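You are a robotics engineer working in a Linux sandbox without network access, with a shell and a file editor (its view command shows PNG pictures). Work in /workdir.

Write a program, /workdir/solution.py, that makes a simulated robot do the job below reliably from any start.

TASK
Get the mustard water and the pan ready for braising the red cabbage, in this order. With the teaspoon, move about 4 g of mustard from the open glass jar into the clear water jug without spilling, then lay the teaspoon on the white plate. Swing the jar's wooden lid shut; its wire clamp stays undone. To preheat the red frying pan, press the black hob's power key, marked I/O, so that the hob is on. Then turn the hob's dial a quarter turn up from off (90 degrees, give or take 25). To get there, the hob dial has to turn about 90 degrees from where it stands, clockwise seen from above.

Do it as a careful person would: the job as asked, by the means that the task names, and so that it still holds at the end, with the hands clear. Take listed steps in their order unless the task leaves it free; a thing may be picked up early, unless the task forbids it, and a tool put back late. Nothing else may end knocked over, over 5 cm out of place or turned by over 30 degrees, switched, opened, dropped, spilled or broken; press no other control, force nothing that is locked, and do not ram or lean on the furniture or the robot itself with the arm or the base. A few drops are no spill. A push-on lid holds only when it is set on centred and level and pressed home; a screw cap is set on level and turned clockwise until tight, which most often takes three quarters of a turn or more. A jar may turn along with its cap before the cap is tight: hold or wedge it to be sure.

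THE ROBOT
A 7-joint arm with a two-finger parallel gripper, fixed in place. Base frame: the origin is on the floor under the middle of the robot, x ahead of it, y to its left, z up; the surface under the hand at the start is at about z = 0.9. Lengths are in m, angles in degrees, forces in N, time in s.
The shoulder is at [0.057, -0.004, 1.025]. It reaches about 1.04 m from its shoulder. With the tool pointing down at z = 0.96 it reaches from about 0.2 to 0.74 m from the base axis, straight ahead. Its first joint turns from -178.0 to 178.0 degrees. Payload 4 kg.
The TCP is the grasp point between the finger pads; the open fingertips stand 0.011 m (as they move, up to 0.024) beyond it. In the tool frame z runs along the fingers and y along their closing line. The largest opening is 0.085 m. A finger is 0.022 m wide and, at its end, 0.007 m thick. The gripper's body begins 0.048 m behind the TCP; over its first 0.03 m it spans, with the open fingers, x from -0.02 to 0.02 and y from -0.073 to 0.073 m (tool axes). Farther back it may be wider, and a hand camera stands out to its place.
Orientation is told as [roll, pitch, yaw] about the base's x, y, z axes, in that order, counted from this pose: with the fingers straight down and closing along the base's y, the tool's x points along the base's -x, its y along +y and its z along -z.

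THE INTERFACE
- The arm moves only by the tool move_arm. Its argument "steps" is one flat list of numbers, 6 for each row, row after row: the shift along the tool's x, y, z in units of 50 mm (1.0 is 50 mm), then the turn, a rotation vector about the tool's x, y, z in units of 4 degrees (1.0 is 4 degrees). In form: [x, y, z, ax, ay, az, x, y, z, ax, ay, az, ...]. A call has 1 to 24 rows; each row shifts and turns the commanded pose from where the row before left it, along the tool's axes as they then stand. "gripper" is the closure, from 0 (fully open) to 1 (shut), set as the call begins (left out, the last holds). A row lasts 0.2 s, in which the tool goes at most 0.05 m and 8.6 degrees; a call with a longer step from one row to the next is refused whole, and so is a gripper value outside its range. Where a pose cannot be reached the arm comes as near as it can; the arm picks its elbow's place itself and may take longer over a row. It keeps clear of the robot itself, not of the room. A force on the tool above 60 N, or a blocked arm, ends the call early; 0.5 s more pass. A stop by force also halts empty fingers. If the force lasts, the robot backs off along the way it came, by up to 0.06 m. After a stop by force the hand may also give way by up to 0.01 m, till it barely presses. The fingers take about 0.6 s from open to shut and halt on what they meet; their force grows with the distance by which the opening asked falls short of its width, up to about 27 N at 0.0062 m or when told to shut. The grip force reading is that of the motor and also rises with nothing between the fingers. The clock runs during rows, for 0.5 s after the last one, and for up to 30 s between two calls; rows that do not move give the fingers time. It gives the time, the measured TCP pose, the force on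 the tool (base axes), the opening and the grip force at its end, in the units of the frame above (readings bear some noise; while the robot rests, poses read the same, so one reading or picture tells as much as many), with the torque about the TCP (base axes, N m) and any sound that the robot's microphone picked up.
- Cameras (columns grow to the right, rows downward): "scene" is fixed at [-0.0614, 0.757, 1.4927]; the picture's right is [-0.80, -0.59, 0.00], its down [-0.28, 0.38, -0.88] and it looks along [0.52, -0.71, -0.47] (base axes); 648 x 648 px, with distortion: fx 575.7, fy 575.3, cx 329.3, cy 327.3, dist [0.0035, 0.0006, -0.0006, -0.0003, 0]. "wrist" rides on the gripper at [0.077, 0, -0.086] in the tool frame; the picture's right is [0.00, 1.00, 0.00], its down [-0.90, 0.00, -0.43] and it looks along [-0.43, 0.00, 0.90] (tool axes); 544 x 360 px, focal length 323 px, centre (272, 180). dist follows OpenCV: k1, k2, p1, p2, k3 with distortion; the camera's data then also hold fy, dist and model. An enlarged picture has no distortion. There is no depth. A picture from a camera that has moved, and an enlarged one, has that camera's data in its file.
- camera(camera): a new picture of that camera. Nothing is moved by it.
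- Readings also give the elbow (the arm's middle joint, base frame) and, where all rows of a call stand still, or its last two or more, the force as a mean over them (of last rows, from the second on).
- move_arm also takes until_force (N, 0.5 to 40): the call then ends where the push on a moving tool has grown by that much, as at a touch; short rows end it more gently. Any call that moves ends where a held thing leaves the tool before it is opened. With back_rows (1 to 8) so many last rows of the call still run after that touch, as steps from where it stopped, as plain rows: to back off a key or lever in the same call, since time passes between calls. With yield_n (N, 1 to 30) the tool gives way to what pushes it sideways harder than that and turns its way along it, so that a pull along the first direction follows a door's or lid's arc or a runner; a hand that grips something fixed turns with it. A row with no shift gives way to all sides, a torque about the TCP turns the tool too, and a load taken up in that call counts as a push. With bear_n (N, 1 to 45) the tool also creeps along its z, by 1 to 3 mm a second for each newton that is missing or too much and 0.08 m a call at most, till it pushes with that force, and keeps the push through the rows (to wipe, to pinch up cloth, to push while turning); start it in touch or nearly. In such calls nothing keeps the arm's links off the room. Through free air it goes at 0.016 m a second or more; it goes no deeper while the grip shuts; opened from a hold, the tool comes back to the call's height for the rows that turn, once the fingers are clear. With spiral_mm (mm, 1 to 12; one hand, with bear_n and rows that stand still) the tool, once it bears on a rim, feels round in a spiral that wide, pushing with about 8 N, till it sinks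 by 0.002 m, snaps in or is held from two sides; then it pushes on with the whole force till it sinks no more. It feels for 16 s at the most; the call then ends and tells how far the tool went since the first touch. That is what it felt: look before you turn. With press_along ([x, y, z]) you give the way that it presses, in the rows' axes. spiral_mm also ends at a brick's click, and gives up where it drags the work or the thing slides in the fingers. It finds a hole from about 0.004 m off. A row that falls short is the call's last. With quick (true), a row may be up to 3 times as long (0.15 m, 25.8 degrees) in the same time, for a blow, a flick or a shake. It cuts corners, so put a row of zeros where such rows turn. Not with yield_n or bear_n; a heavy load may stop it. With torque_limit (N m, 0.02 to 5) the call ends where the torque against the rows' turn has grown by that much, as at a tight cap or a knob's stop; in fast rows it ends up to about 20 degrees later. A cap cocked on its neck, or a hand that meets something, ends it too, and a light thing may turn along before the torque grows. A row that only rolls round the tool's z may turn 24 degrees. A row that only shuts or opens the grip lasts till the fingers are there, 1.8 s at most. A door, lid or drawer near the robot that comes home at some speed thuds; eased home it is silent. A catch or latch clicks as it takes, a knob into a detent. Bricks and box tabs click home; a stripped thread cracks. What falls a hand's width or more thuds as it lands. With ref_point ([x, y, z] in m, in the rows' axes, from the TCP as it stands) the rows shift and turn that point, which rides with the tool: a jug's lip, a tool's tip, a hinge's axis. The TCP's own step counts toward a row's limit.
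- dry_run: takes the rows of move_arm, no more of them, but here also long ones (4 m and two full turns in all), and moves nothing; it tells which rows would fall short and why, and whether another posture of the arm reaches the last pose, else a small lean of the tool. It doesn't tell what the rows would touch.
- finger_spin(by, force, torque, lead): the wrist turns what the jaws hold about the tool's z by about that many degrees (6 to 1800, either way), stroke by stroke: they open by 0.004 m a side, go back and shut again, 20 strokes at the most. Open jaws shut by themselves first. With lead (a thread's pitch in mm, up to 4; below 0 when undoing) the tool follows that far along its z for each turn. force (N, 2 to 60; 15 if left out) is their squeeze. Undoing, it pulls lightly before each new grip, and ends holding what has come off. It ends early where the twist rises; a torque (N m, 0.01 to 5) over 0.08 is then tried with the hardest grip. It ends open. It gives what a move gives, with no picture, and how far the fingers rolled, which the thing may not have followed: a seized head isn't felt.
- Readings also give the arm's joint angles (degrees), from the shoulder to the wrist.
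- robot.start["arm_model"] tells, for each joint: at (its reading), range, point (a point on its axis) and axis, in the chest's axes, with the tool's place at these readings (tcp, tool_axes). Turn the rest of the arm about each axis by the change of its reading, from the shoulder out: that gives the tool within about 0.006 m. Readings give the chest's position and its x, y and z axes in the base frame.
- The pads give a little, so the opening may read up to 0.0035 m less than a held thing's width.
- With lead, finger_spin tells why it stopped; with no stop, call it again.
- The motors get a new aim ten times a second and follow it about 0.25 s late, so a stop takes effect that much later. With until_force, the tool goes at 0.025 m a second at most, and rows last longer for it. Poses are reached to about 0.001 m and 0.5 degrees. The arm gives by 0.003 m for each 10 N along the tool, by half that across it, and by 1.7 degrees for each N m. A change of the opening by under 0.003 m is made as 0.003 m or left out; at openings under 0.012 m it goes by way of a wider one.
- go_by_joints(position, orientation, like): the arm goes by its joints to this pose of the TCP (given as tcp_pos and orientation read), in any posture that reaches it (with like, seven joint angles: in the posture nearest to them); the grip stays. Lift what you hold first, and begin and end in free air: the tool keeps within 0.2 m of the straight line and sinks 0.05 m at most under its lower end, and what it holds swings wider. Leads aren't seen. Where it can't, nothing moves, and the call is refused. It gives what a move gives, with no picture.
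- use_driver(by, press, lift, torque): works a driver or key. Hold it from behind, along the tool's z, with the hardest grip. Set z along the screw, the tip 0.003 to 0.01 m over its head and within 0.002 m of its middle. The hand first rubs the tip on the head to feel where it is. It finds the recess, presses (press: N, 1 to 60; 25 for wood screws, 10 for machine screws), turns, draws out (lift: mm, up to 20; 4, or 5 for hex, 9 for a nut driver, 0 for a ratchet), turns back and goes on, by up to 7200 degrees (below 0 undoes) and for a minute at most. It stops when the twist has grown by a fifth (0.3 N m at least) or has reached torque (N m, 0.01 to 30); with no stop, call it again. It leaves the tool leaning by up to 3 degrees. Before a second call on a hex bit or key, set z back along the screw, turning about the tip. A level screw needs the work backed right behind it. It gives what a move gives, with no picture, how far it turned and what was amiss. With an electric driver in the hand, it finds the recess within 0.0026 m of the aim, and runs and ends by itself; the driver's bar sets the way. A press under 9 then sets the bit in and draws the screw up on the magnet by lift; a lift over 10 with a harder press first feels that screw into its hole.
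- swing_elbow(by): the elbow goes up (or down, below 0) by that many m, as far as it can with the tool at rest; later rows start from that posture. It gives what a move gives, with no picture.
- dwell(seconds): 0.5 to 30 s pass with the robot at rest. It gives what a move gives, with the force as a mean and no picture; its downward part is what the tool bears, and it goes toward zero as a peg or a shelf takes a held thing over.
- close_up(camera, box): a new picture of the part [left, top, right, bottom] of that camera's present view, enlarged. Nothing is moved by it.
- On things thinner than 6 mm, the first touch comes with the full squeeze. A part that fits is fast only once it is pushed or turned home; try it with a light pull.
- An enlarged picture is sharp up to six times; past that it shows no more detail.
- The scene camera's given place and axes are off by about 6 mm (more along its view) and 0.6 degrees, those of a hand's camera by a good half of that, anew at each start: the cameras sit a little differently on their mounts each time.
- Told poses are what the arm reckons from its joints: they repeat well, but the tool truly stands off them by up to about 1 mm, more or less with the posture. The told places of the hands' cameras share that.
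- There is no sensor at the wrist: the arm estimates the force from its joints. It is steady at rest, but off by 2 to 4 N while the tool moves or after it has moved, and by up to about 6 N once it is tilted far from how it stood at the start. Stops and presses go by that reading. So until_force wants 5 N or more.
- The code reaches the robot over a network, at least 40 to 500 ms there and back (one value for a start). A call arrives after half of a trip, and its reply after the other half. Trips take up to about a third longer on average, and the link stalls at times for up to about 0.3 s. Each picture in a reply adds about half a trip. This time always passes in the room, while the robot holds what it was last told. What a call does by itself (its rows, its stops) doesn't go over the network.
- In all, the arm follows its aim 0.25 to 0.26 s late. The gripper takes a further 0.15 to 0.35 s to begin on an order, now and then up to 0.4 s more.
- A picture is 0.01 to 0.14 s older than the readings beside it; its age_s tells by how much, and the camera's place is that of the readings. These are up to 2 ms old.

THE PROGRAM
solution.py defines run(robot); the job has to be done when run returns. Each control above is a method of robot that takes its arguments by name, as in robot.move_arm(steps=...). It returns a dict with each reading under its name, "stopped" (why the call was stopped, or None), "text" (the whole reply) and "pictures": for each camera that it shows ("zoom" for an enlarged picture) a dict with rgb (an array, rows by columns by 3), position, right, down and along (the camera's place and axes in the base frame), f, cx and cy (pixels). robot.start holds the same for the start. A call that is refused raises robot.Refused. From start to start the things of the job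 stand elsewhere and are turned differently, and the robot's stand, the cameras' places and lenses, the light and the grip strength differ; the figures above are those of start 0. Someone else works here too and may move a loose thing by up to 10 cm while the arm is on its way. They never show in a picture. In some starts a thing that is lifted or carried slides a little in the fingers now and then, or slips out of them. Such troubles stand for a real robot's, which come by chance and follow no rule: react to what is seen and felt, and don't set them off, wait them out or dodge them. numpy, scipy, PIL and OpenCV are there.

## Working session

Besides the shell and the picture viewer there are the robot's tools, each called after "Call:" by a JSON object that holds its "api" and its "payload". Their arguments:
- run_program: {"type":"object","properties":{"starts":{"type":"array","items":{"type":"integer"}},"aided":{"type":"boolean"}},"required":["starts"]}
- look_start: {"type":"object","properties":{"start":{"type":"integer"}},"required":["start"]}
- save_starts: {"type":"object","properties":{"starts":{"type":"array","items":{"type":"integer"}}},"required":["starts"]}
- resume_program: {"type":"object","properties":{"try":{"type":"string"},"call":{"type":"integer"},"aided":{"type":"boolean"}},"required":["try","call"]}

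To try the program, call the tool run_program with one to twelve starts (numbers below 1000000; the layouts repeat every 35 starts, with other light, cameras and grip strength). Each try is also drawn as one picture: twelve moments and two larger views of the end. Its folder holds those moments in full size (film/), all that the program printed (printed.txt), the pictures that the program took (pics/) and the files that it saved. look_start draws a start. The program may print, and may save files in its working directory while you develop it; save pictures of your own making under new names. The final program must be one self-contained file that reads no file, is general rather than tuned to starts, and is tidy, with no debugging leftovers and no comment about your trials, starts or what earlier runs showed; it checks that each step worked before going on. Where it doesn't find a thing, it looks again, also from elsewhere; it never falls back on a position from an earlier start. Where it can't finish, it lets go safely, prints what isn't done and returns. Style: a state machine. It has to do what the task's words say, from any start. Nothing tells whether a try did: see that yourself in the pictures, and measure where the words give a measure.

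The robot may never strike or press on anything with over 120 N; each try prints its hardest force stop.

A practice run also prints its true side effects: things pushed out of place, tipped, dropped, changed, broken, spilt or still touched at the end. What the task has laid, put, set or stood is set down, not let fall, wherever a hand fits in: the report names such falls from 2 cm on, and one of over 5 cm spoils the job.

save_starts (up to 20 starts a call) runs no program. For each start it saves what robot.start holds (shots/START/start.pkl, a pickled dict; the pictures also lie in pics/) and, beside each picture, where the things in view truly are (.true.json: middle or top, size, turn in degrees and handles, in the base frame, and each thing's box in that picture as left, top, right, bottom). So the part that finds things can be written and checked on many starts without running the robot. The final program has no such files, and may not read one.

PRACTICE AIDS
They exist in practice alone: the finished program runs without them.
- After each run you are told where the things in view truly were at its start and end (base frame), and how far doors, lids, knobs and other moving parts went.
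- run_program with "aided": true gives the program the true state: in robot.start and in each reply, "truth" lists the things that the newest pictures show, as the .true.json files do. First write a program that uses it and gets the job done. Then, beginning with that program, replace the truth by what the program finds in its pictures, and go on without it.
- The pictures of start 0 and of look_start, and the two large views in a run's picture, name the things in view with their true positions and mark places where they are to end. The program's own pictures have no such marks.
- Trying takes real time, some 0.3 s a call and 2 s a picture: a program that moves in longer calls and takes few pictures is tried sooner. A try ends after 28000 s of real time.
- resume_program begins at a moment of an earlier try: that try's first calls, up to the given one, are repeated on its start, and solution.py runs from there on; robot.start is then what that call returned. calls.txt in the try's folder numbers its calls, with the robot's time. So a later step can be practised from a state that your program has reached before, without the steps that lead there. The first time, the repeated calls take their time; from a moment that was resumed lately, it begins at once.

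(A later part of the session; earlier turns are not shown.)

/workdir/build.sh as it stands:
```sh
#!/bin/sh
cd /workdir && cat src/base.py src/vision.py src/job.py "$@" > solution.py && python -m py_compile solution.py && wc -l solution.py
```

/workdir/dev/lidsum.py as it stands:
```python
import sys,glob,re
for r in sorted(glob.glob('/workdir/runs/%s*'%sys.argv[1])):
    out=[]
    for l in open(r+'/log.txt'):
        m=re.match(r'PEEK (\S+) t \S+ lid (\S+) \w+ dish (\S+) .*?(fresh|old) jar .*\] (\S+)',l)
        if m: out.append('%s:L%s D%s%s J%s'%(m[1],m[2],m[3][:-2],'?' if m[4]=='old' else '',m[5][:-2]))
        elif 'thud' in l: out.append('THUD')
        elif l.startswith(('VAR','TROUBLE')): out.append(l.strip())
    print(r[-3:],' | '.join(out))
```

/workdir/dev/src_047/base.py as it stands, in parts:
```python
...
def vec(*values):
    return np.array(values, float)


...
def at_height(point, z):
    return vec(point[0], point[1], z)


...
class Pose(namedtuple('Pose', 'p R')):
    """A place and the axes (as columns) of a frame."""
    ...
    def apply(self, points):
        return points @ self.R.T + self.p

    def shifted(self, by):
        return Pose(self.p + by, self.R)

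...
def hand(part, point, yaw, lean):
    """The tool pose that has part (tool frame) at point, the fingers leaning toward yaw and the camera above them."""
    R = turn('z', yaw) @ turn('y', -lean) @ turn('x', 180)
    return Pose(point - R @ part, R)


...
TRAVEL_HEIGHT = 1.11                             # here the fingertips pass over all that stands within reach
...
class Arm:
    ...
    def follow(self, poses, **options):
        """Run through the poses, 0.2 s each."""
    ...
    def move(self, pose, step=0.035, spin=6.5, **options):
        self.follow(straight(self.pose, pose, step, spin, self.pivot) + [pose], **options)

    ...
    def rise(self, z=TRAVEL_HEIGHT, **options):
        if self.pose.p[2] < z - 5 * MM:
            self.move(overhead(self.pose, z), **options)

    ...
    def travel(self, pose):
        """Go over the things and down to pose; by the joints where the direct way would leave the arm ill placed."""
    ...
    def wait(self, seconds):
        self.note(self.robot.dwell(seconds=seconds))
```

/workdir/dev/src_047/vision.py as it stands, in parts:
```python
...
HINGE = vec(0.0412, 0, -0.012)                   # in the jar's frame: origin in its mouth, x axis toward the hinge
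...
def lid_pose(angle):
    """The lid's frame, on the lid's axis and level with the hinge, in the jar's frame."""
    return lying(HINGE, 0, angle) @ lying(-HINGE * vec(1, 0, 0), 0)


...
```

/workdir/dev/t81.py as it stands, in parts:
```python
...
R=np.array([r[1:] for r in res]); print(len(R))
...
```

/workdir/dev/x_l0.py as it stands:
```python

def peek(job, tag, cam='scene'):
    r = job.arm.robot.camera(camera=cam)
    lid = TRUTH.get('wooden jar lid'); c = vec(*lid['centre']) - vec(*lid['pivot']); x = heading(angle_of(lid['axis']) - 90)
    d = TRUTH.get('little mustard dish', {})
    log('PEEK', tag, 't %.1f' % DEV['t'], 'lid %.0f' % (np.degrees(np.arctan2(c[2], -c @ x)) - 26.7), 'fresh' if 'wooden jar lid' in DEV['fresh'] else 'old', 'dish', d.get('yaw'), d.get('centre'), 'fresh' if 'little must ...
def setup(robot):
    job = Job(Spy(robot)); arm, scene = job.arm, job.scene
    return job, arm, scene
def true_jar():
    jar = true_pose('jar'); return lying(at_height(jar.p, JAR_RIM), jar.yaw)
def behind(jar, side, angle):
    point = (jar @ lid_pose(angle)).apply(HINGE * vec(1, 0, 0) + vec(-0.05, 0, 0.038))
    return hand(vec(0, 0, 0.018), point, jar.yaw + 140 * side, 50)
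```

Call:
{"api": "run_program", "payload": {"starts": [806,807,808,809,810,811,812,816], "aided": true}}

```text
start 806: the program ran to its end; ended at 37 s after 19 calls; force stops 0; side effects: none; picture: runs/071_start806/film.png
truly, at the start (base frame, m): teaspoon middle [0.329, 0.429, 0.907], turned 22.0 degrees; clip-top mustard jar middle [0.65, 0.351, 0.957], turned -76.0 degrees; water jug middle [0.32, 0.128, 0.972], turned -171.0 degrees; side plate middle [0.38, -0.205, 0.91], turned -172.0 degrees; wooden jar lid middle [0.67, 0.272, 1.022], turned to 125.0 degrees (shut 0.0, open 125.0); hob power key middle [0.587, -0.145, 0.952], slid to -0.0 (shut 0.0, open 0.002); hob dial middle [0.587, -0.335, 0.965], turned to 0.0 degrees (shut 0.0, open 235.0); silicone turner middle [0.647, -0.015, 0.908], turned 180.0 degrees
truly, at the end (base frame, m): teaspoon middle [0.329, 0.429, 0.907], turned 22.0 degrees; clip-top mustard jar middle [0.65, 0.351, 0.957], turned -76.0 degrees; water jug middle [0.32, 0.128, 0.972], turned -171.0 degrees; side plate middle [0.38, -0.205, 0.91], turned -172.0 degrees; wooden jar lid middle [0.65, 0.35, 1.021], turned to -0.0 degrees (shut 0.0, open 125.0); hob power key middle [0.587, -0.145, 0.952], slid to -0.0 (shut 0.0, open 0.002); hob dial middle [0.587, -0.335, 0.965], turned to 0.0 degrees (shut 0.0, open 235.0); wire clamp lever middle [0.637, 0.401, 1.017], turned to 153.8 degrees (shut 0.0, open 155.0); wire clamp loop middle [0.634, 0.413, 1.006], turned to 235.0 degrees (shut 0.0, open 235.0); wire clamp bow middle [0.63, 0.427, 1.006], slid to -0.0 (shut 0.0, open 0.009); heap of mustard middle [0.607, 0.299, 0.927]; little mustard dish middle [0.606, 0.299, 0.918], turned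 165.0 degrees; burlap cloth middle [0.664, 0.329, 0.901], its own corners [[0.467, 0.436, 0.901], [0.617, 0.109, 0.901], [0.862, 0.222, 0.901], [0.715, 0.55, 0.901]], 100% lying open; frankfurter sausage middle [0.65, 0.247, 0.927]; hot dog bun middle [0.656, 0.24, 0.931]; silicone turner middle [0.647, -0.015, 0.908], turned 180.0 degrees
truly, parts that move: wooden jar lid turns from 0 (shut) to 125 (open) degrees: 125 at the start, -0 to 125 on the way, -0 at the end; hob power key slides from 0 (shut) to 2 (open) mm: -0 at the start, -0 to -0 on the way, -0 at the end; hob dial turns from 0 (shut) to 235 (open) degrees: 0 at the start, 0 to 0 on the way, 0 at the end; wire clamp lever turns from 0 (shut) to 155 (open) degrees: 155 at the start, 153.8 to 155 on the way, 153.8 at the end; wire clamp loop turns from 0 (shut) to 235 (open) degrees: 235 at the start, 235 to 235 on the way, 235 at the end; wire clamp bow slides from 0 (shut) to 9 (open) mm: -0 at the start, -0 to -0 on the way, -0 at the end

start 807: the program ran to its end; ended at 38 s after 19 calls; force stops 0; side effects: none; picture: runs/071_start807/film.png
truly, at the start (base frame, m): teaspoon middle [0.296, 0.474, 0.907], turned -48.0 degrees; clip-top mustard jar middle [0.65, 0.351, 0.957], turned -76.0 degrees; water jug middle [0.316, 0.108, 0.972], turned -161.0 degrees; side plate middle [0.348, -0.113, 0.91], turned -91.0 degrees; wooden jar lid middle [0.67, 0.272, 1.022], turned to 125.0 degrees (shut 0.0, open 125.0); hob power key middle [0.587, -0.145, 0.952], slid to -0.0 (shut 0.0, open 0.002); hob dial middle [0.587, -0.335, 0.965], turned to 0.0 degrees (shut 0.0, open 235.0); silicone turner middle [0.647, -0.015, 0.908], turned 180.0 degrees; heap of mustard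 middle [0.595, 0.294, 0.927]; little mustard dish middle [0.595, 0.293, 0.918], turned -92.0 degrees; hot dog bun middle [0.656, 0.24, 0.931]; frankfurter sausage middle [0.65, 0.247, 0.927]
truly, at the end (base frame, m): teaspoon middle [0.296, 0.474, 0.907], turned -48.0 degrees; clip-top mustard jar middle [0.65, 0.351, 0.957], turned -76.0 degrees; water jug middle [0.316, 0.108, 0.972], turned -161.0 degrees; side plate middle [0.348, -0.113, 0.91], turned -91.0 degrees; wooden jar lid middle [0.65, 0.35, 1.021], turned to -0.0 degrees (shut 0.0, open 125.0); hob power key middle [0.587, -0.145, 0.952], slid to -0.0 (shut 0.0, open 0.002); hob dial middle [0.587, -0.335, 0.965], turned to 0.0 degrees (shut 0.0, open 235.0); wire clamp lever middle [0.637, 0.401, 1.017], turned to 152.9 degrees (shut 0.0, open 155.0); wire clamp loop middle [0.634, 0.413, 1.005], turned to 235.0 degrees (shut 0.0, open 235.0); wire clamp bow middle [0.631, 0.427, 1.006], slid to -0.0 (shut 0.0, open 0.009); heap of mustard middle [0.594, 0.291, 0.927]; little mustard dish middle [0.594, 0.29, 0.918], turned -87.0 degrees; burlap cloth middle [0.664, 0.329, 0.901], its own corners [[0.467, 0.436, 0.901], [0.617, 0.109, 0.901], [0.862, 0.222, 0.901], [0.715, 0.55, 0.901]], 100% lying open; frankfurter sausage middle [0.65, 0.247, 0.927]; hot dog bun middle [0.656, 0.24, 0.931]; silicone turner middle [0.647, -0.015, 0.908], turned 180.0 degrees
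truly, parts that move: wooden jar lid turns from 0 (shut) to 125 (open) degrees: 125 at the start, -0 to 125 on the way, -0 at the end; hob power key slides from 0 (shut) to 2 (open) mm: -0 at the start, -0 to -0 on the way, -0 at the end; hob dial turns from 0 (shut) to 235 (open) degrees: 0 at the start, 0 to 0 on the way, 0 at the end; wire clamp lever turns from 0 (shut) to 155 (open) degrees: 155 at the start, 152.9 to 155 on the way, 152.9 at the end; wire clamp loop turns from 0 (shut) to 235 (open) degrees: 235 at the start, 235 to 235 on the way, 235 at the end; wire clamp bow slides from 0 (shut) to 9 (open) mm: -0 at the start, -0 to -0 on the way, -0 at the end

start 808: the program ran to its end; ended at 36 s after 19 calls; force stops 0; side effects: none; picture: runs/071_start808/film.png
truly, at the start (base frame, m): teaspoon middle [0.283, 0.319, 0.907], turned 121.0 degrees; clip-top mustard jar middle [0.65, 0.351, 0.957], turned -76.0 degrees; water jug middle [0.344, 0.088, 0.972], turned -54.0 degrees; side plate middle [0.36, -0.311, 0.91], turned -38.0 degrees; wooden jar lid middle [0.67, 0.272, 1.022], turned to 125.0 degrees (shut 0.0, open 125.0); hob power key middle [0.587, -0.145, 0.952], slid to -0.0 (shut 0.0, open 0.002); hob dial middle [0.587, -0.335, 0.965], turned to 0.0 degrees (shut 0.0, open 235.0); silicone turner middle [0.647, -0.015, 0.908], turned 180.0 degrees; heap of mustard middle [0.595, 0.294, 0.927]; hot dog bun middle [0.656, 0.24, 0.931]; little mustard dish middle [0.595, 0.293, 0.918], turned -92.0 degrees; frankfurter sausage middle [0.65, 0.247, 0.927]
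truly, at the end (base frame, m): teaspoon middle [0.283, 0.319, 0.907], turned 121.0 degrees; clip-top mustard jar middle [0.65, 0.351, 0.957], turned -76.0 degrees; water jug middle [0.344, 0.088, 0.972], turned -54.0 degrees; side plate middle [0.36, -0.311, 0.91], turned -38.0 degrees; wooden jar lid middle [0.65, 0.35, 1.021], turned to -0.0 degrees (shut 0.0, open 125.0); wire clamp lever middle [0.637, 0.401, 1.017], turned to 153.0 degrees (shut 0.0, open 155.0); wire clamp loop middle [0.634, 0.413, 1.005], turned to 235.0 degrees (shut 0.0, open 235.0); wire clamp bow middle [0.631, 0.427, 1.006], slid to -0.0 (shut 0.0, open 0.009); heap of mustard middle [0.587, 0.289, 0.927]; little mustard dish middle [0.587, 0.289, 0.918], turned -45.0 degrees; burlap cloth middle [0.664, 0.329, 0.901], its own corners [[0.467, 0.436, 0.901], [0.617, 0.109, 0.901], [0.862, 0.222, 0.901], [0.715, 0.55, 0.901]], 100% lying open; frankfurter sausage middle [0.65, 0.247, 0.927]; hot dog bun middle [0.656, 0.24, 0.931]; silicone turner middle [0.647, -0.015, 0.908], turned 180.0 degrees
truly, parts that move: wooden jar lid turns from 0 (shut) to 125 (open) degrees: 125 at the start, -0 to 125 on the way, -0 at the end; hob power key slides from 0 (shut) to 2 (open) mm: -0 at the start, -0 to -0 on the way, -0 at the end; hob dial turns from 0 (shut) to 235 (open) degrees: 0 at the start, 0 to 0 on the way, 0 at the end; wire clamp lever turns from 0 (shut) to 155 (open) degrees: 155 at the start, 153 to 155 on the way, 153 at the end; wire clamp loop turns from 0 (shut) to 235 (open) degrees: 235 at the start, 235 to 235 on the way, 235 at the end; wire clamp bow slides from 0 (shut) to 9 (open) mm: -0 at the start, -0 to -0 on the way, -0 at the end

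start 809: the program ran to its end; ended at 41 s after 19 calls; force stops 0; side effects: none; picture: runs/071_start809/film.png
truly, at the start (base frame, m): teaspoon middle [0.372, 0.604, 0.907], turned 148.0 degrees; clip-top mustard jar middle [0.65, 0.401, 0.957], turned -76.0 degrees; water jug middle [0.378, 0.202, 0.972], turned 1.0 degrees; side plate middle [0.4, -0.192, 0.91], turned -25.0 degrees; wooden jar lid middle [0.67, 0.322, 1.022], turned to 125.0 degrees (shut 0.0, open 125.0); hob power key middle [0.587, -0.095, 0.952], slid to -0.0 (shut 0.0, open 0.002); hob dial middle [0.587, -0.285, 0.965], turned to 0.0 degrees (shut 0.0, open 235.0); silicone turner middle [0.647, 0.035, 0.908], turned -180.0 degrees
truly, at the end (base frame, m): teaspoon middle [0.372, 0.604, 0.907], turned 148.0 degrees; clip-top mustard jar middle [0.65, 0.401, 0.957], turned -76.0 degrees; water jug middle [0.378, 0.202, 0.972], turned 1.0 degrees; side plate middle [0.4, -0.192, 0.91], turned -25.0 degrees; wooden jar lid middle [0.65, 0.4, 1.021], turned to -0.0 degrees (shut 0.0, open 125.0); hob power key middle [0.587, -0.095, 0.952], slid to -0.0 (shut 0.0, open 0.002); hob dial middle [0.587, -0.285, 0.965], turned to 0.0 degrees (shut 0.0, open 235.0); wire clamp lever middle [0.637, 0.451, 1.017], turned to 153.1 degrees (shut 0.0, open 155.0); wire clamp loop middle [0.634, 0.463, 1.005], turned to 235.0 degrees (shut 0.0, open 235.0); wire clamp bow middle [0.63, 0.477, 1.006], slid to -0.0 (shut 0.0, open 0.009); heap of mustard middle [0.595, 0.339, 0.927]; little mustard dish middle [0.596, 0.339, 0.918], turned -23.0 degrees; burlap cloth middle [0.664, 0.379, 0.901], its own corners [[0.467, 0.486, 0.901], [0.617, 0.159, 0.901], [0.862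, 0.272, 0.901], [0.715, 0.6, 0.901]], 100% lying open; frankfurter sausage middle [0.65, 0.297, 0.927]; hot dog bun middle [0.656, 0.29, 0.931]; utensil drawer middle [0.406, 0.3, 0.768], slid to 0.0 (shut 0.0, open 0.34)
truly, parts that move: wooden jar lid turns from 0 (shut) to 125 (open) degrees: 125 at the start, -0 to 125 on the way, -0 at the end; hob power key slides from 0 (shut) to 2 (open) mm: -0 at the start, -0 to -0 on the way, -0 at the end; hob dial turns from 0 (shut) to 235 (open) degrees: 0 at the start, 0 to 0 on the way, 0 at the end; wire clamp lever turns from 0 (shut) to 155 (open) degrees: 155 at the start, 153.1 to 155 on the way, 153.1 at the end; wire clamp loop turns from 0 (shut) to 235 (open) degrees: 235 at the start, 235 to 235 on the way, 235 at the end; wire clamp bow slides from 0 (shut) to 9 (open) mm: -0 at the start, -0 to -0 on the way, -0 at the end; utensil drawer slides from 0 (shut) to 340 (open) mm: 0 at the start, 0 to 0 on the way, 0 at the end

start 810: the program ran to its end; ended at 37 s after 19 calls; force stops 0; side effects: none; picture: runs/071_start810/film.png
truly, at the start (base frame, m): teaspoon middle [0.416, 0.401, 0.907], turned -95.0 degrees; clip-top mustard jar middle [0.7, 0.351, 0.957], turned -76.0 degrees; water jug middle [0.352, 0.007, 0.972], turned 100.0 degrees; side plate middle [0.439, -0.278, 0.91], turned -144.0 degrees; wooden jar lid middle [0.72, 0.272, 1.022], turned to 125.0 degrees (shut 0.0, open 125.0); hob power key middle [0.637, -0.145, 0.952], slid to -0.0 (shut 0.0, open 0.002); hob dial middle [0.637, -0.335, 0.965], turned to 0.0 degrees (shut 0.0, open 235.0); silicone turner middle [0.697, -0.015, 0.908], turned 180.0 degrees
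truly, at the end (base frame, m): teaspoon middle [0.416, 0.401, 0.907], turned -95.0 degrees; clip-top mustard jar middle [0.7, 0.351, 0.957], turned -76.0 degrees; water jug middle [0.352, 0.007, 0.972], turned 100.0 degrees; side plate middle [0.439, -0.278, 0.91], turned -144.0 degrees; wooden jar lid middle [0.7, 0.35, 1.021], turned to -0.0 degrees (shut 0.0, open 125.0); hob power key middle [0.637, -0.145, 0.952], slid to -0.0 (shut 0.0, open 0.002); hob dial middle [0.637, -0.335, 0.965], turned to 0.0 degrees (shut 0.0, open 235.0); wire clamp lever middle [0.688, 0.401, 1.017], turned to 153.0 degrees (shut 0.0, open 155.0); wire clamp loop middle [0.685, 0.413, 1.005], turned to 235.0 degrees (shut 0.0, open 235.0); wire clamp bow middle [0.681, 0.427, 1.006], slid to -0.0 (shut 0.0, open 0.009); heap of mustard middle [0.635, 0.297, 0.927]; little mustard dish middle [0.634, 0.297, 0.918], turned -163.0 degrees; burlap cloth middle [0.714, 0.329, 0.901], its own corners [[0.517, 0.436, 0.901], [0.667, 0.109, 0.901], [0.912, 0.222, 0.901], [0.765, 0.55, 0.901]], 100% lying open; frankfurter sausage middle [0.7, 0.247, 0.927]; hot dog bun middle [0.706, 0.24, 0.931]; silicone turner middle [0.697, -0.015, 0.908], turned 180.0 degrees
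truly, parts that move: wooden jar lid turns from 0 (shut) to 125 (open) degrees: 125 at the start, -0 to 125 on the way, -0 at the end; hob power key slides from 0 (shut) to 2 (open) mm: -0 at the start, -0 to -0 on the way, -0 at the end; hob dial turns from 0 (shut) to 235 (open) degrees: 0 at the start, 0 to 0 on the way, 0 at the end; wire clamp lever turns from 0 (shut) to 155 (open) degrees: 155 at the start, 153 to 155 on the way, 153 at the end; wire clamp loop turns from 0 (shut) to 235 (open) degrees: 235 at the start, 235 to 235 on the way, 235 at the end; wire clamp bow slides from 0 (shut) to 9 (open) mm: -0 at the start, -0 to -0 on the way, -0 at the end

start 811: the program ran to its end; ended at 38 s after 19 calls; force stops 0; side effects: none; picture: runs/071_start811/film.png
truly, at the start (base frame, m): teaspoon middle [0.299, 0.5, 0.907], turned -66.0 degrees; clip-top mustard jar middle [0.65, 0.401, 0.957], turned -76.0 degrees; water jug middle [0.318, 0.043, 0.972], turned -23.0 degrees; side plate middle [0.364, -0.321, 0.91], turned 33.0 degrees; wooden jar lid middle [0.67, 0.322, 1.022], turned to 125.0 degrees (shut 0.0, open 125.0); hob power key middle [0.587, -0.095, 0.952], slid to -0.0 (shut 0.0, open 0.002); hob dial middle [0.587, -0.285, 0.965], turned to 0.0 degrees (shut 0.0, open 235.0); silicone turner middle [0.648, 0.035, 0.908], turned 180.0 degrees
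truly, at the end (base frame, m): teaspoon middle [0.299, 0.5, 0.907], turned -66.0 degrees; clip-top mustard jar middle [0.65, 0.401, 0.957], turned -76.0 degrees; water jug middle [0.318, 0.043, 0.972], turned -23.0 degrees; side plate middle [0.364, -0.321, 0.91], turned 33.0 degrees; wooden jar lid middle [0.65, 0.4, 1.021], turned to -0.0 degrees (shut 0.0, open 125.0); hob power key middle [0.587, -0.095, 0.952], slid to -0.0 (shut 0.0, open 0.002); hob dial middle [0.587, -0.285, 0.965], turned to 0.0 degrees (shut 0.0, open 235.0); wire clamp lever middle [0.637, 0.451, 1.017], turned to 153.3 degrees (shut 0.0, open 155.0); wire clamp loop middle [0.635, 0.463, 1.005], turned to 235.0 degrees (shut 0.0, open 235.0); wire clamp bow middle [0.631, 0.477, 1.006], slid to -0.0 (shut 0.0, open 0.009); heap of mustard middle [0.6, 0.352, 0.927]; little mustard dish middle [0.6, 0.353, 0.918], turned 150.0 degrees; burlap cloth middle [0.664, 0.379, 0.901], its own corners [[0.467, 0.486, 0.901], [0.617, 0.159, 0.901], [0.862, 0.272, 0.901], [0.715, 0.6, 0.901]], 100% lying open; frankfurter sausage middle [0.65, 0.297, 0.927]; hot dog bun middle [0.656, 0.29, 0.931]; silicone turner middle [0.648, 0.035, 0.908], turned 180.0 degrees
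truly, parts that move: wooden jar lid turns from 0 (shut) to 125 (open) degrees: 125 at the start, -0 to 125 on the way, -0 at the end; hob power key slides from 0 (shut) to 2 (open) mm: -0 at the start, -0 to -0 on the way, -0 at the end; hob dial turns from 0 (shut) to 235 (open) degrees: 0 at the start, 0 to 0 on the way, 0 at the end; wire clamp lever turns from 0 (shut) to 155 (open) degrees: 155 at the start, 153.3 to 155 on the way, 153.3 at the end; wire clamp loop turns from 0 (shut) to 235 (open) degrees: 235 at the start, 235 to 235 on the way, 235 at the end; wire clamp bow slides from 0 (shut) to 9 (open) mm: -0 at the start, -0 to -0 on the way, -0 at the end

start 812: the program ran to its end; ended at 34 s after 19 calls; force stops 0; side effects: none; picture: runs/071_start812/film.png
truly, at the start (base frame, m): teaspoon middle [0.241, 0.399, 0.907], turned 85.0 degrees; clip-top mustard jar middle [0.65, 0.351, 0.957], turned -76.0 degrees; water jug middle [0.334, 0.111, 0.972], turned 121.0 degrees; side plate middle [0.362, -0.226, 0.91], turned 35.0 degrees; wooden jar lid middle [0.67, 0.272, 1.022], turned to 125.0 degrees (shut 0.0, open 125.0); hob power key middle [0.587, -0.145, 0.952], slid to -0.0 (shut 0.0, open 0.002); hob dial middle [0.587, -0.335, 0.965], turned to 0.0 degrees (shut 0.0, open 235.0); silicone turner middle [0.647, -0.015, 0.908], turned 180.0 degrees
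truly, at the end (base frame, m): teaspoon middle [0.241, 0.399, 0.907], turned 85.0 degrees; clip-top mustard jar middle [0.65, 0.351, 0.957], turned -75.0 degrees; water jug middle [0.334, 0.111, 0.972], turned 121.0 degrees; side plate middle [0.362, -0.226, 0.91], turned 35.0 degrees; wooden jar lid middle [0.65, 0.35, 1.021], turned to -0.0 degrees (shut 0.0, open 125.0); hob dial middle [0.587, -0.335, 0.965], turned to 0.0 degrees (shut 0.0, open 235.0); wire clamp lever middle [0.637, 0.401, 1.017], turned to 153.1 degrees (shut 0.0, open 155.0); wire clamp loop middle [0.634, 0.413, 1.005], turned to 235.0 degrees (shut 0.0, open 235.0); wire clamp bow middle [0.63, 0.427, 1.006], slid to -0.0 (shut 0.0, open 0.009); heap of mustard middle [0.588, 0.293, 0.927]; little mustard dish middle [0.587, 0.293, 0.919], turned 143.0 degrees; burlap cloth middle [0.664, 0.329, 0.901], its own corners [[0.467, 0.436, 0.901], [0.617, 0.109, 0.901], [0.862, 0.222, 0.901], [0.715, 0.55, 0.901]], 100% lying open; frankfurter sausage middle [0.65, 0.247, 0.927]; hot dog bun middle [0.656, 0.24, 0.931]; utensil drawer middle [0.406, 0.25, 0.768], slid to 0.0 (shut 0.0, open 0.34); silicone turner middle [0.647, -0.015, 0.908], turned 180.0 degrees
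truly, parts that move: wooden jar lid turns from 0 (shut) to 125 (open) degrees: 125 at the start, -0 to 125 on the way, -0 at the end; hob power key slides from 0 (shut) to 2 (open) mm: -0 at the start, -0 to -0 on the way, -0 at the end; hob dial turns from 0 (shut) to 235 (open) degrees: 0 at the start, 0 to 0 on the way, 0 at the end; wire clamp lever turns from 0 (shut) to 155 (open) degrees: 155 at the start, 153.1 to 155 on the way, 153.1 at the end; wire clamp loop turns from 0 (shut) to 235 (open) degrees: 235 at the start, 235 to 235 on the way, 235 at the end; wire clamp bow slides from 0 (shut) to 9 (open) mm: -0 at the start, -0 to -0 on the way, -0 at the end; utensil drawer slides from 0 (shut) to 340 (open) mm: 0 at the start, 0 to 0 on the way, 0 at the end

start 816: the program ran to its end; ended at 33 s after 19 calls; force stops 0; side effects: none; picture: runs/071_start816/film.png
truly, at the start (base frame, m): teaspoon middle [0.435, 0.257, 0.907], turned -21.0 degrees; clip-top mustard jar middle [0.7, 0.301, 0.957], turned -76.0 degrees; water jug middle [0.343, -0.015, 0.972], turned -101.0 degrees; side plate middle [0.437, -0.247, 0.91], turned -99.0 degrees; wooden jar lid middle [0.72, 0.222, 1.022], turned to 125.0 degrees (shut 0.0, open 125.0); hob power key middle [0.637, -0.195, 0.952], slid to -0.0 (shut 0.0, open 0.002); hob dial middle [0.637, -0.385, 0.965], turned to 0.0 degrees (shut 0.0, open 235.0); heap of mustard middle [0.645, 0.244, 0.927]; little mustard dish middle [0.645, 0.243, 0.918], turned -92.0 degrees; wire clamp lever middle [0.687, 0.351, 1.017], turned to 155.0 degrees (shut 0.0, open 155.0); frankfurter sausage middle [0.7, 0.197, 0.927]; hot dog bun middle [0.706, 0.19, 0.931]
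truly, at the end (base frame, m): teaspoon middle [0.435, 0.257, 0.907], turned -21.0 degrees; clip-top mustard jar middle [0.699, 0.301, 0.957], turned -75.0 degrees; water jug middle [0.343, -0.015, 0.972], turned -101.0 degrees; side plate middle [0.437, -0.247, 0.91], turned -99.0 degrees; wooden jar lid middle [0.699, 0.3, 1.021], turned to -0.0 degrees (shut 0.0, open 125.0); hob power key middle [0.637, -0.195, 0.952], slid to -0.0 (shut 0.0, open 0.002); hob dial middle [0.637, -0.385, 0.965], turned to 0.0 degrees (shut 0.0, open 235.0); wire clamp lever middle [0.685, 0.351, 1.017], turned to 153.9 degrees (shut 0.0, open 155.0); wire clamp loop middle [0.682, 0.363, 1.006], turned to 235.0 degrees (shut 0.0, open 235.0); wire clamp bow middle [0.678, 0.377, 1.007], slid to -0.0 (shut 0.0, open 0.009); heap of mustard middle [0.644, 0.245, 0.927]; little mustard dish middle [0.643, 0.244, 0.918], turned -110.0 degrees; burlap cloth middle [0.714, 0.279, 0.901], its own corners [[0.517, 0.386, 0.901], [0.667, 0.059, 0.901], [0.912, 0.172, 0.901], [0.765, 0.5, 0.901]], 100% lying open; frankfurter sausage middle [0.7, 0.197, 0.927]; hot dog bun middle [0.706, 0.19, 0.931]; silicone turner middle [0.697, -0.065, 0.908], turned 180.0 degrees
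truly, parts that move: wooden jar lid turns from 0 (shut) to 125 (open) degrees: 125 at the start, -0 to 125 on the way, -0 at the end; hob power key slides from 0 (shut) to 2 (open) mm: -0 at the start, -0 to -0 on the way, -0 at the end; hob dial turns from 0 (shut) to 235 (open) degrees: 0 at the start, 0 to 0 on the way, 0 at the end; wire clamp lever turns from 0 (shut) to 155 (open) degrees: 155 at the start, 153.9 to 155 on the way, 153.9 at the end; wire clamp bow slides from 0 (shut) to 9 (open) mm: -0 at the start, -0 to -0 on the way, -0 at the end; wire clamp loop turns from 0 (shut) to 235 (open) degrees: 235 at the start, 235 to 235 on the way, 235 at the end
```

```bash
cd /workdir && cp final_047.py solution.py; python3 dev/lidsum.py 071
```

```text
806 before:L126 D-92 J-76 | 60:L67 D52 J-76 | 45:L53 D-77 J-76 | 30:L31 D-105 J-76 | 6:L9 D127 J-76 | THUD | 0:L-0 D165 J-76 | end:L-0 D165 J-76
807 before:L126 D-92 J-76 | 60:L66 D-105 J-76 | 45:L41 D170 J-76 | 30:L30 D153 J-76 | 6:L7 D65 J-76 | THUD | 0:L-0 D170 J-76 | end:L-0 D-39 J-76
808 before:L126 D-92 J-76 | 60:L66 D69 J-76 | 45:L40 D19 J-76 | 30:L31 D61 J-76 | 6:L8 D-5 J-76 | THUD | 0:L-0 D126 J-76 | end:L-0 D-10 J-76
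809 before:L126 D-92 J-76 | 60:L69 D-7 J-76 | 45:L53 D-61 J-76 | 30:L31 D-23 J-76 | 6:L9 D-75 J-76 | THUD | 0:L-0 D68 J-76 | end:L-0 D15 J-76
810 before:L126 D-92 J-76 | 60:L66 D179 J-76 | 45:L39 D97 J-76 | 30:L29 D105 J-76 | 6:L7 D21 J-76 | THUD | 0:L-0 D90 J-76 | end:L-0 D-121 J-76
811 before:L126 D-92 J-76 | 60:L67 D43 J-76 | 45:L46 D33 J-76 | 30:L30 D125 J-76 | 6:L7 D110 J-76 | THUD | 0:L-0 D-96 J-76 | end:L-0 D160 J-76
812 before:L126 D-92 J-76 | 60:L66 D59 J-76 | 45:L39 D36 J-75 | 30:L31 D111 J-75 | 6:L7 D81 J-75 | THUD | 0:L-0 D-123 J-75 | end:L-0 D164 J-75
816 before:L126 D-92 J-76 | 60:L67 D-98 J-75 | 45:L39 D-98 J-75 | 30:L30 D-100 J-75 | 6:L9 D-104 J-75 | THUD | 0:L-0 D-110 J-75 | end:L-0 D-110 J-75
```

```bash
cd /workdir && cat > dev/x_l4.py <<'E'
def behind(jar, side, angle):
    point = (jar @ lid_pose(angle)).apply(HINGE * vec(1, 0, 0) + vec(-np.interp(angle, (50, 130), (0.062, 0.05)), 0, 0.038))
    return hand(vec(0, 0, 0.018), point, jar.yaw + 140 * side, 50)
def run(robot):
    job, arm, scene = setup(robot); jar = true_jar(); side = 1
    outside = behind(jar, side, 142).shifted(0.04 * jar.R[:, 0])
    arm.travel(Pose(at_height(outside.p, TRAVEL_HEIGHT), outside.R))
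    peek(job, 'before', 'wrist'); jar = true_jar()
    arm.move(behind(jar, side, 142).shifted(0.04 * jar.R[:, 0]), step=0.02, gripper=1.0)
    arm.move(behind(jar, side, 136), step=0.01)
    arm.follow([behind(jar, side, angle) for angle in np.linspace(135, 100, 48)])
    peek(job, 100, 'wrist')
    arm.follow([behind(jar, side, angle) for angle in np.linspace(99, 62, 48)])
    arm.wait(1); peek(job, 62, 'wrist')
    arm.follow([behind(jar, side, angle) for angle in np.linspace(61, 38, 24)])
    peek(job, 38, 'wrist')
    arm.rise(gripper=0.0)
    arm.wait(3); peek(job, 'end')
E
./build.sh dev/hook.py dev/x_l0.py dev/x_l4.py
```

```text
1668 solution.py
```

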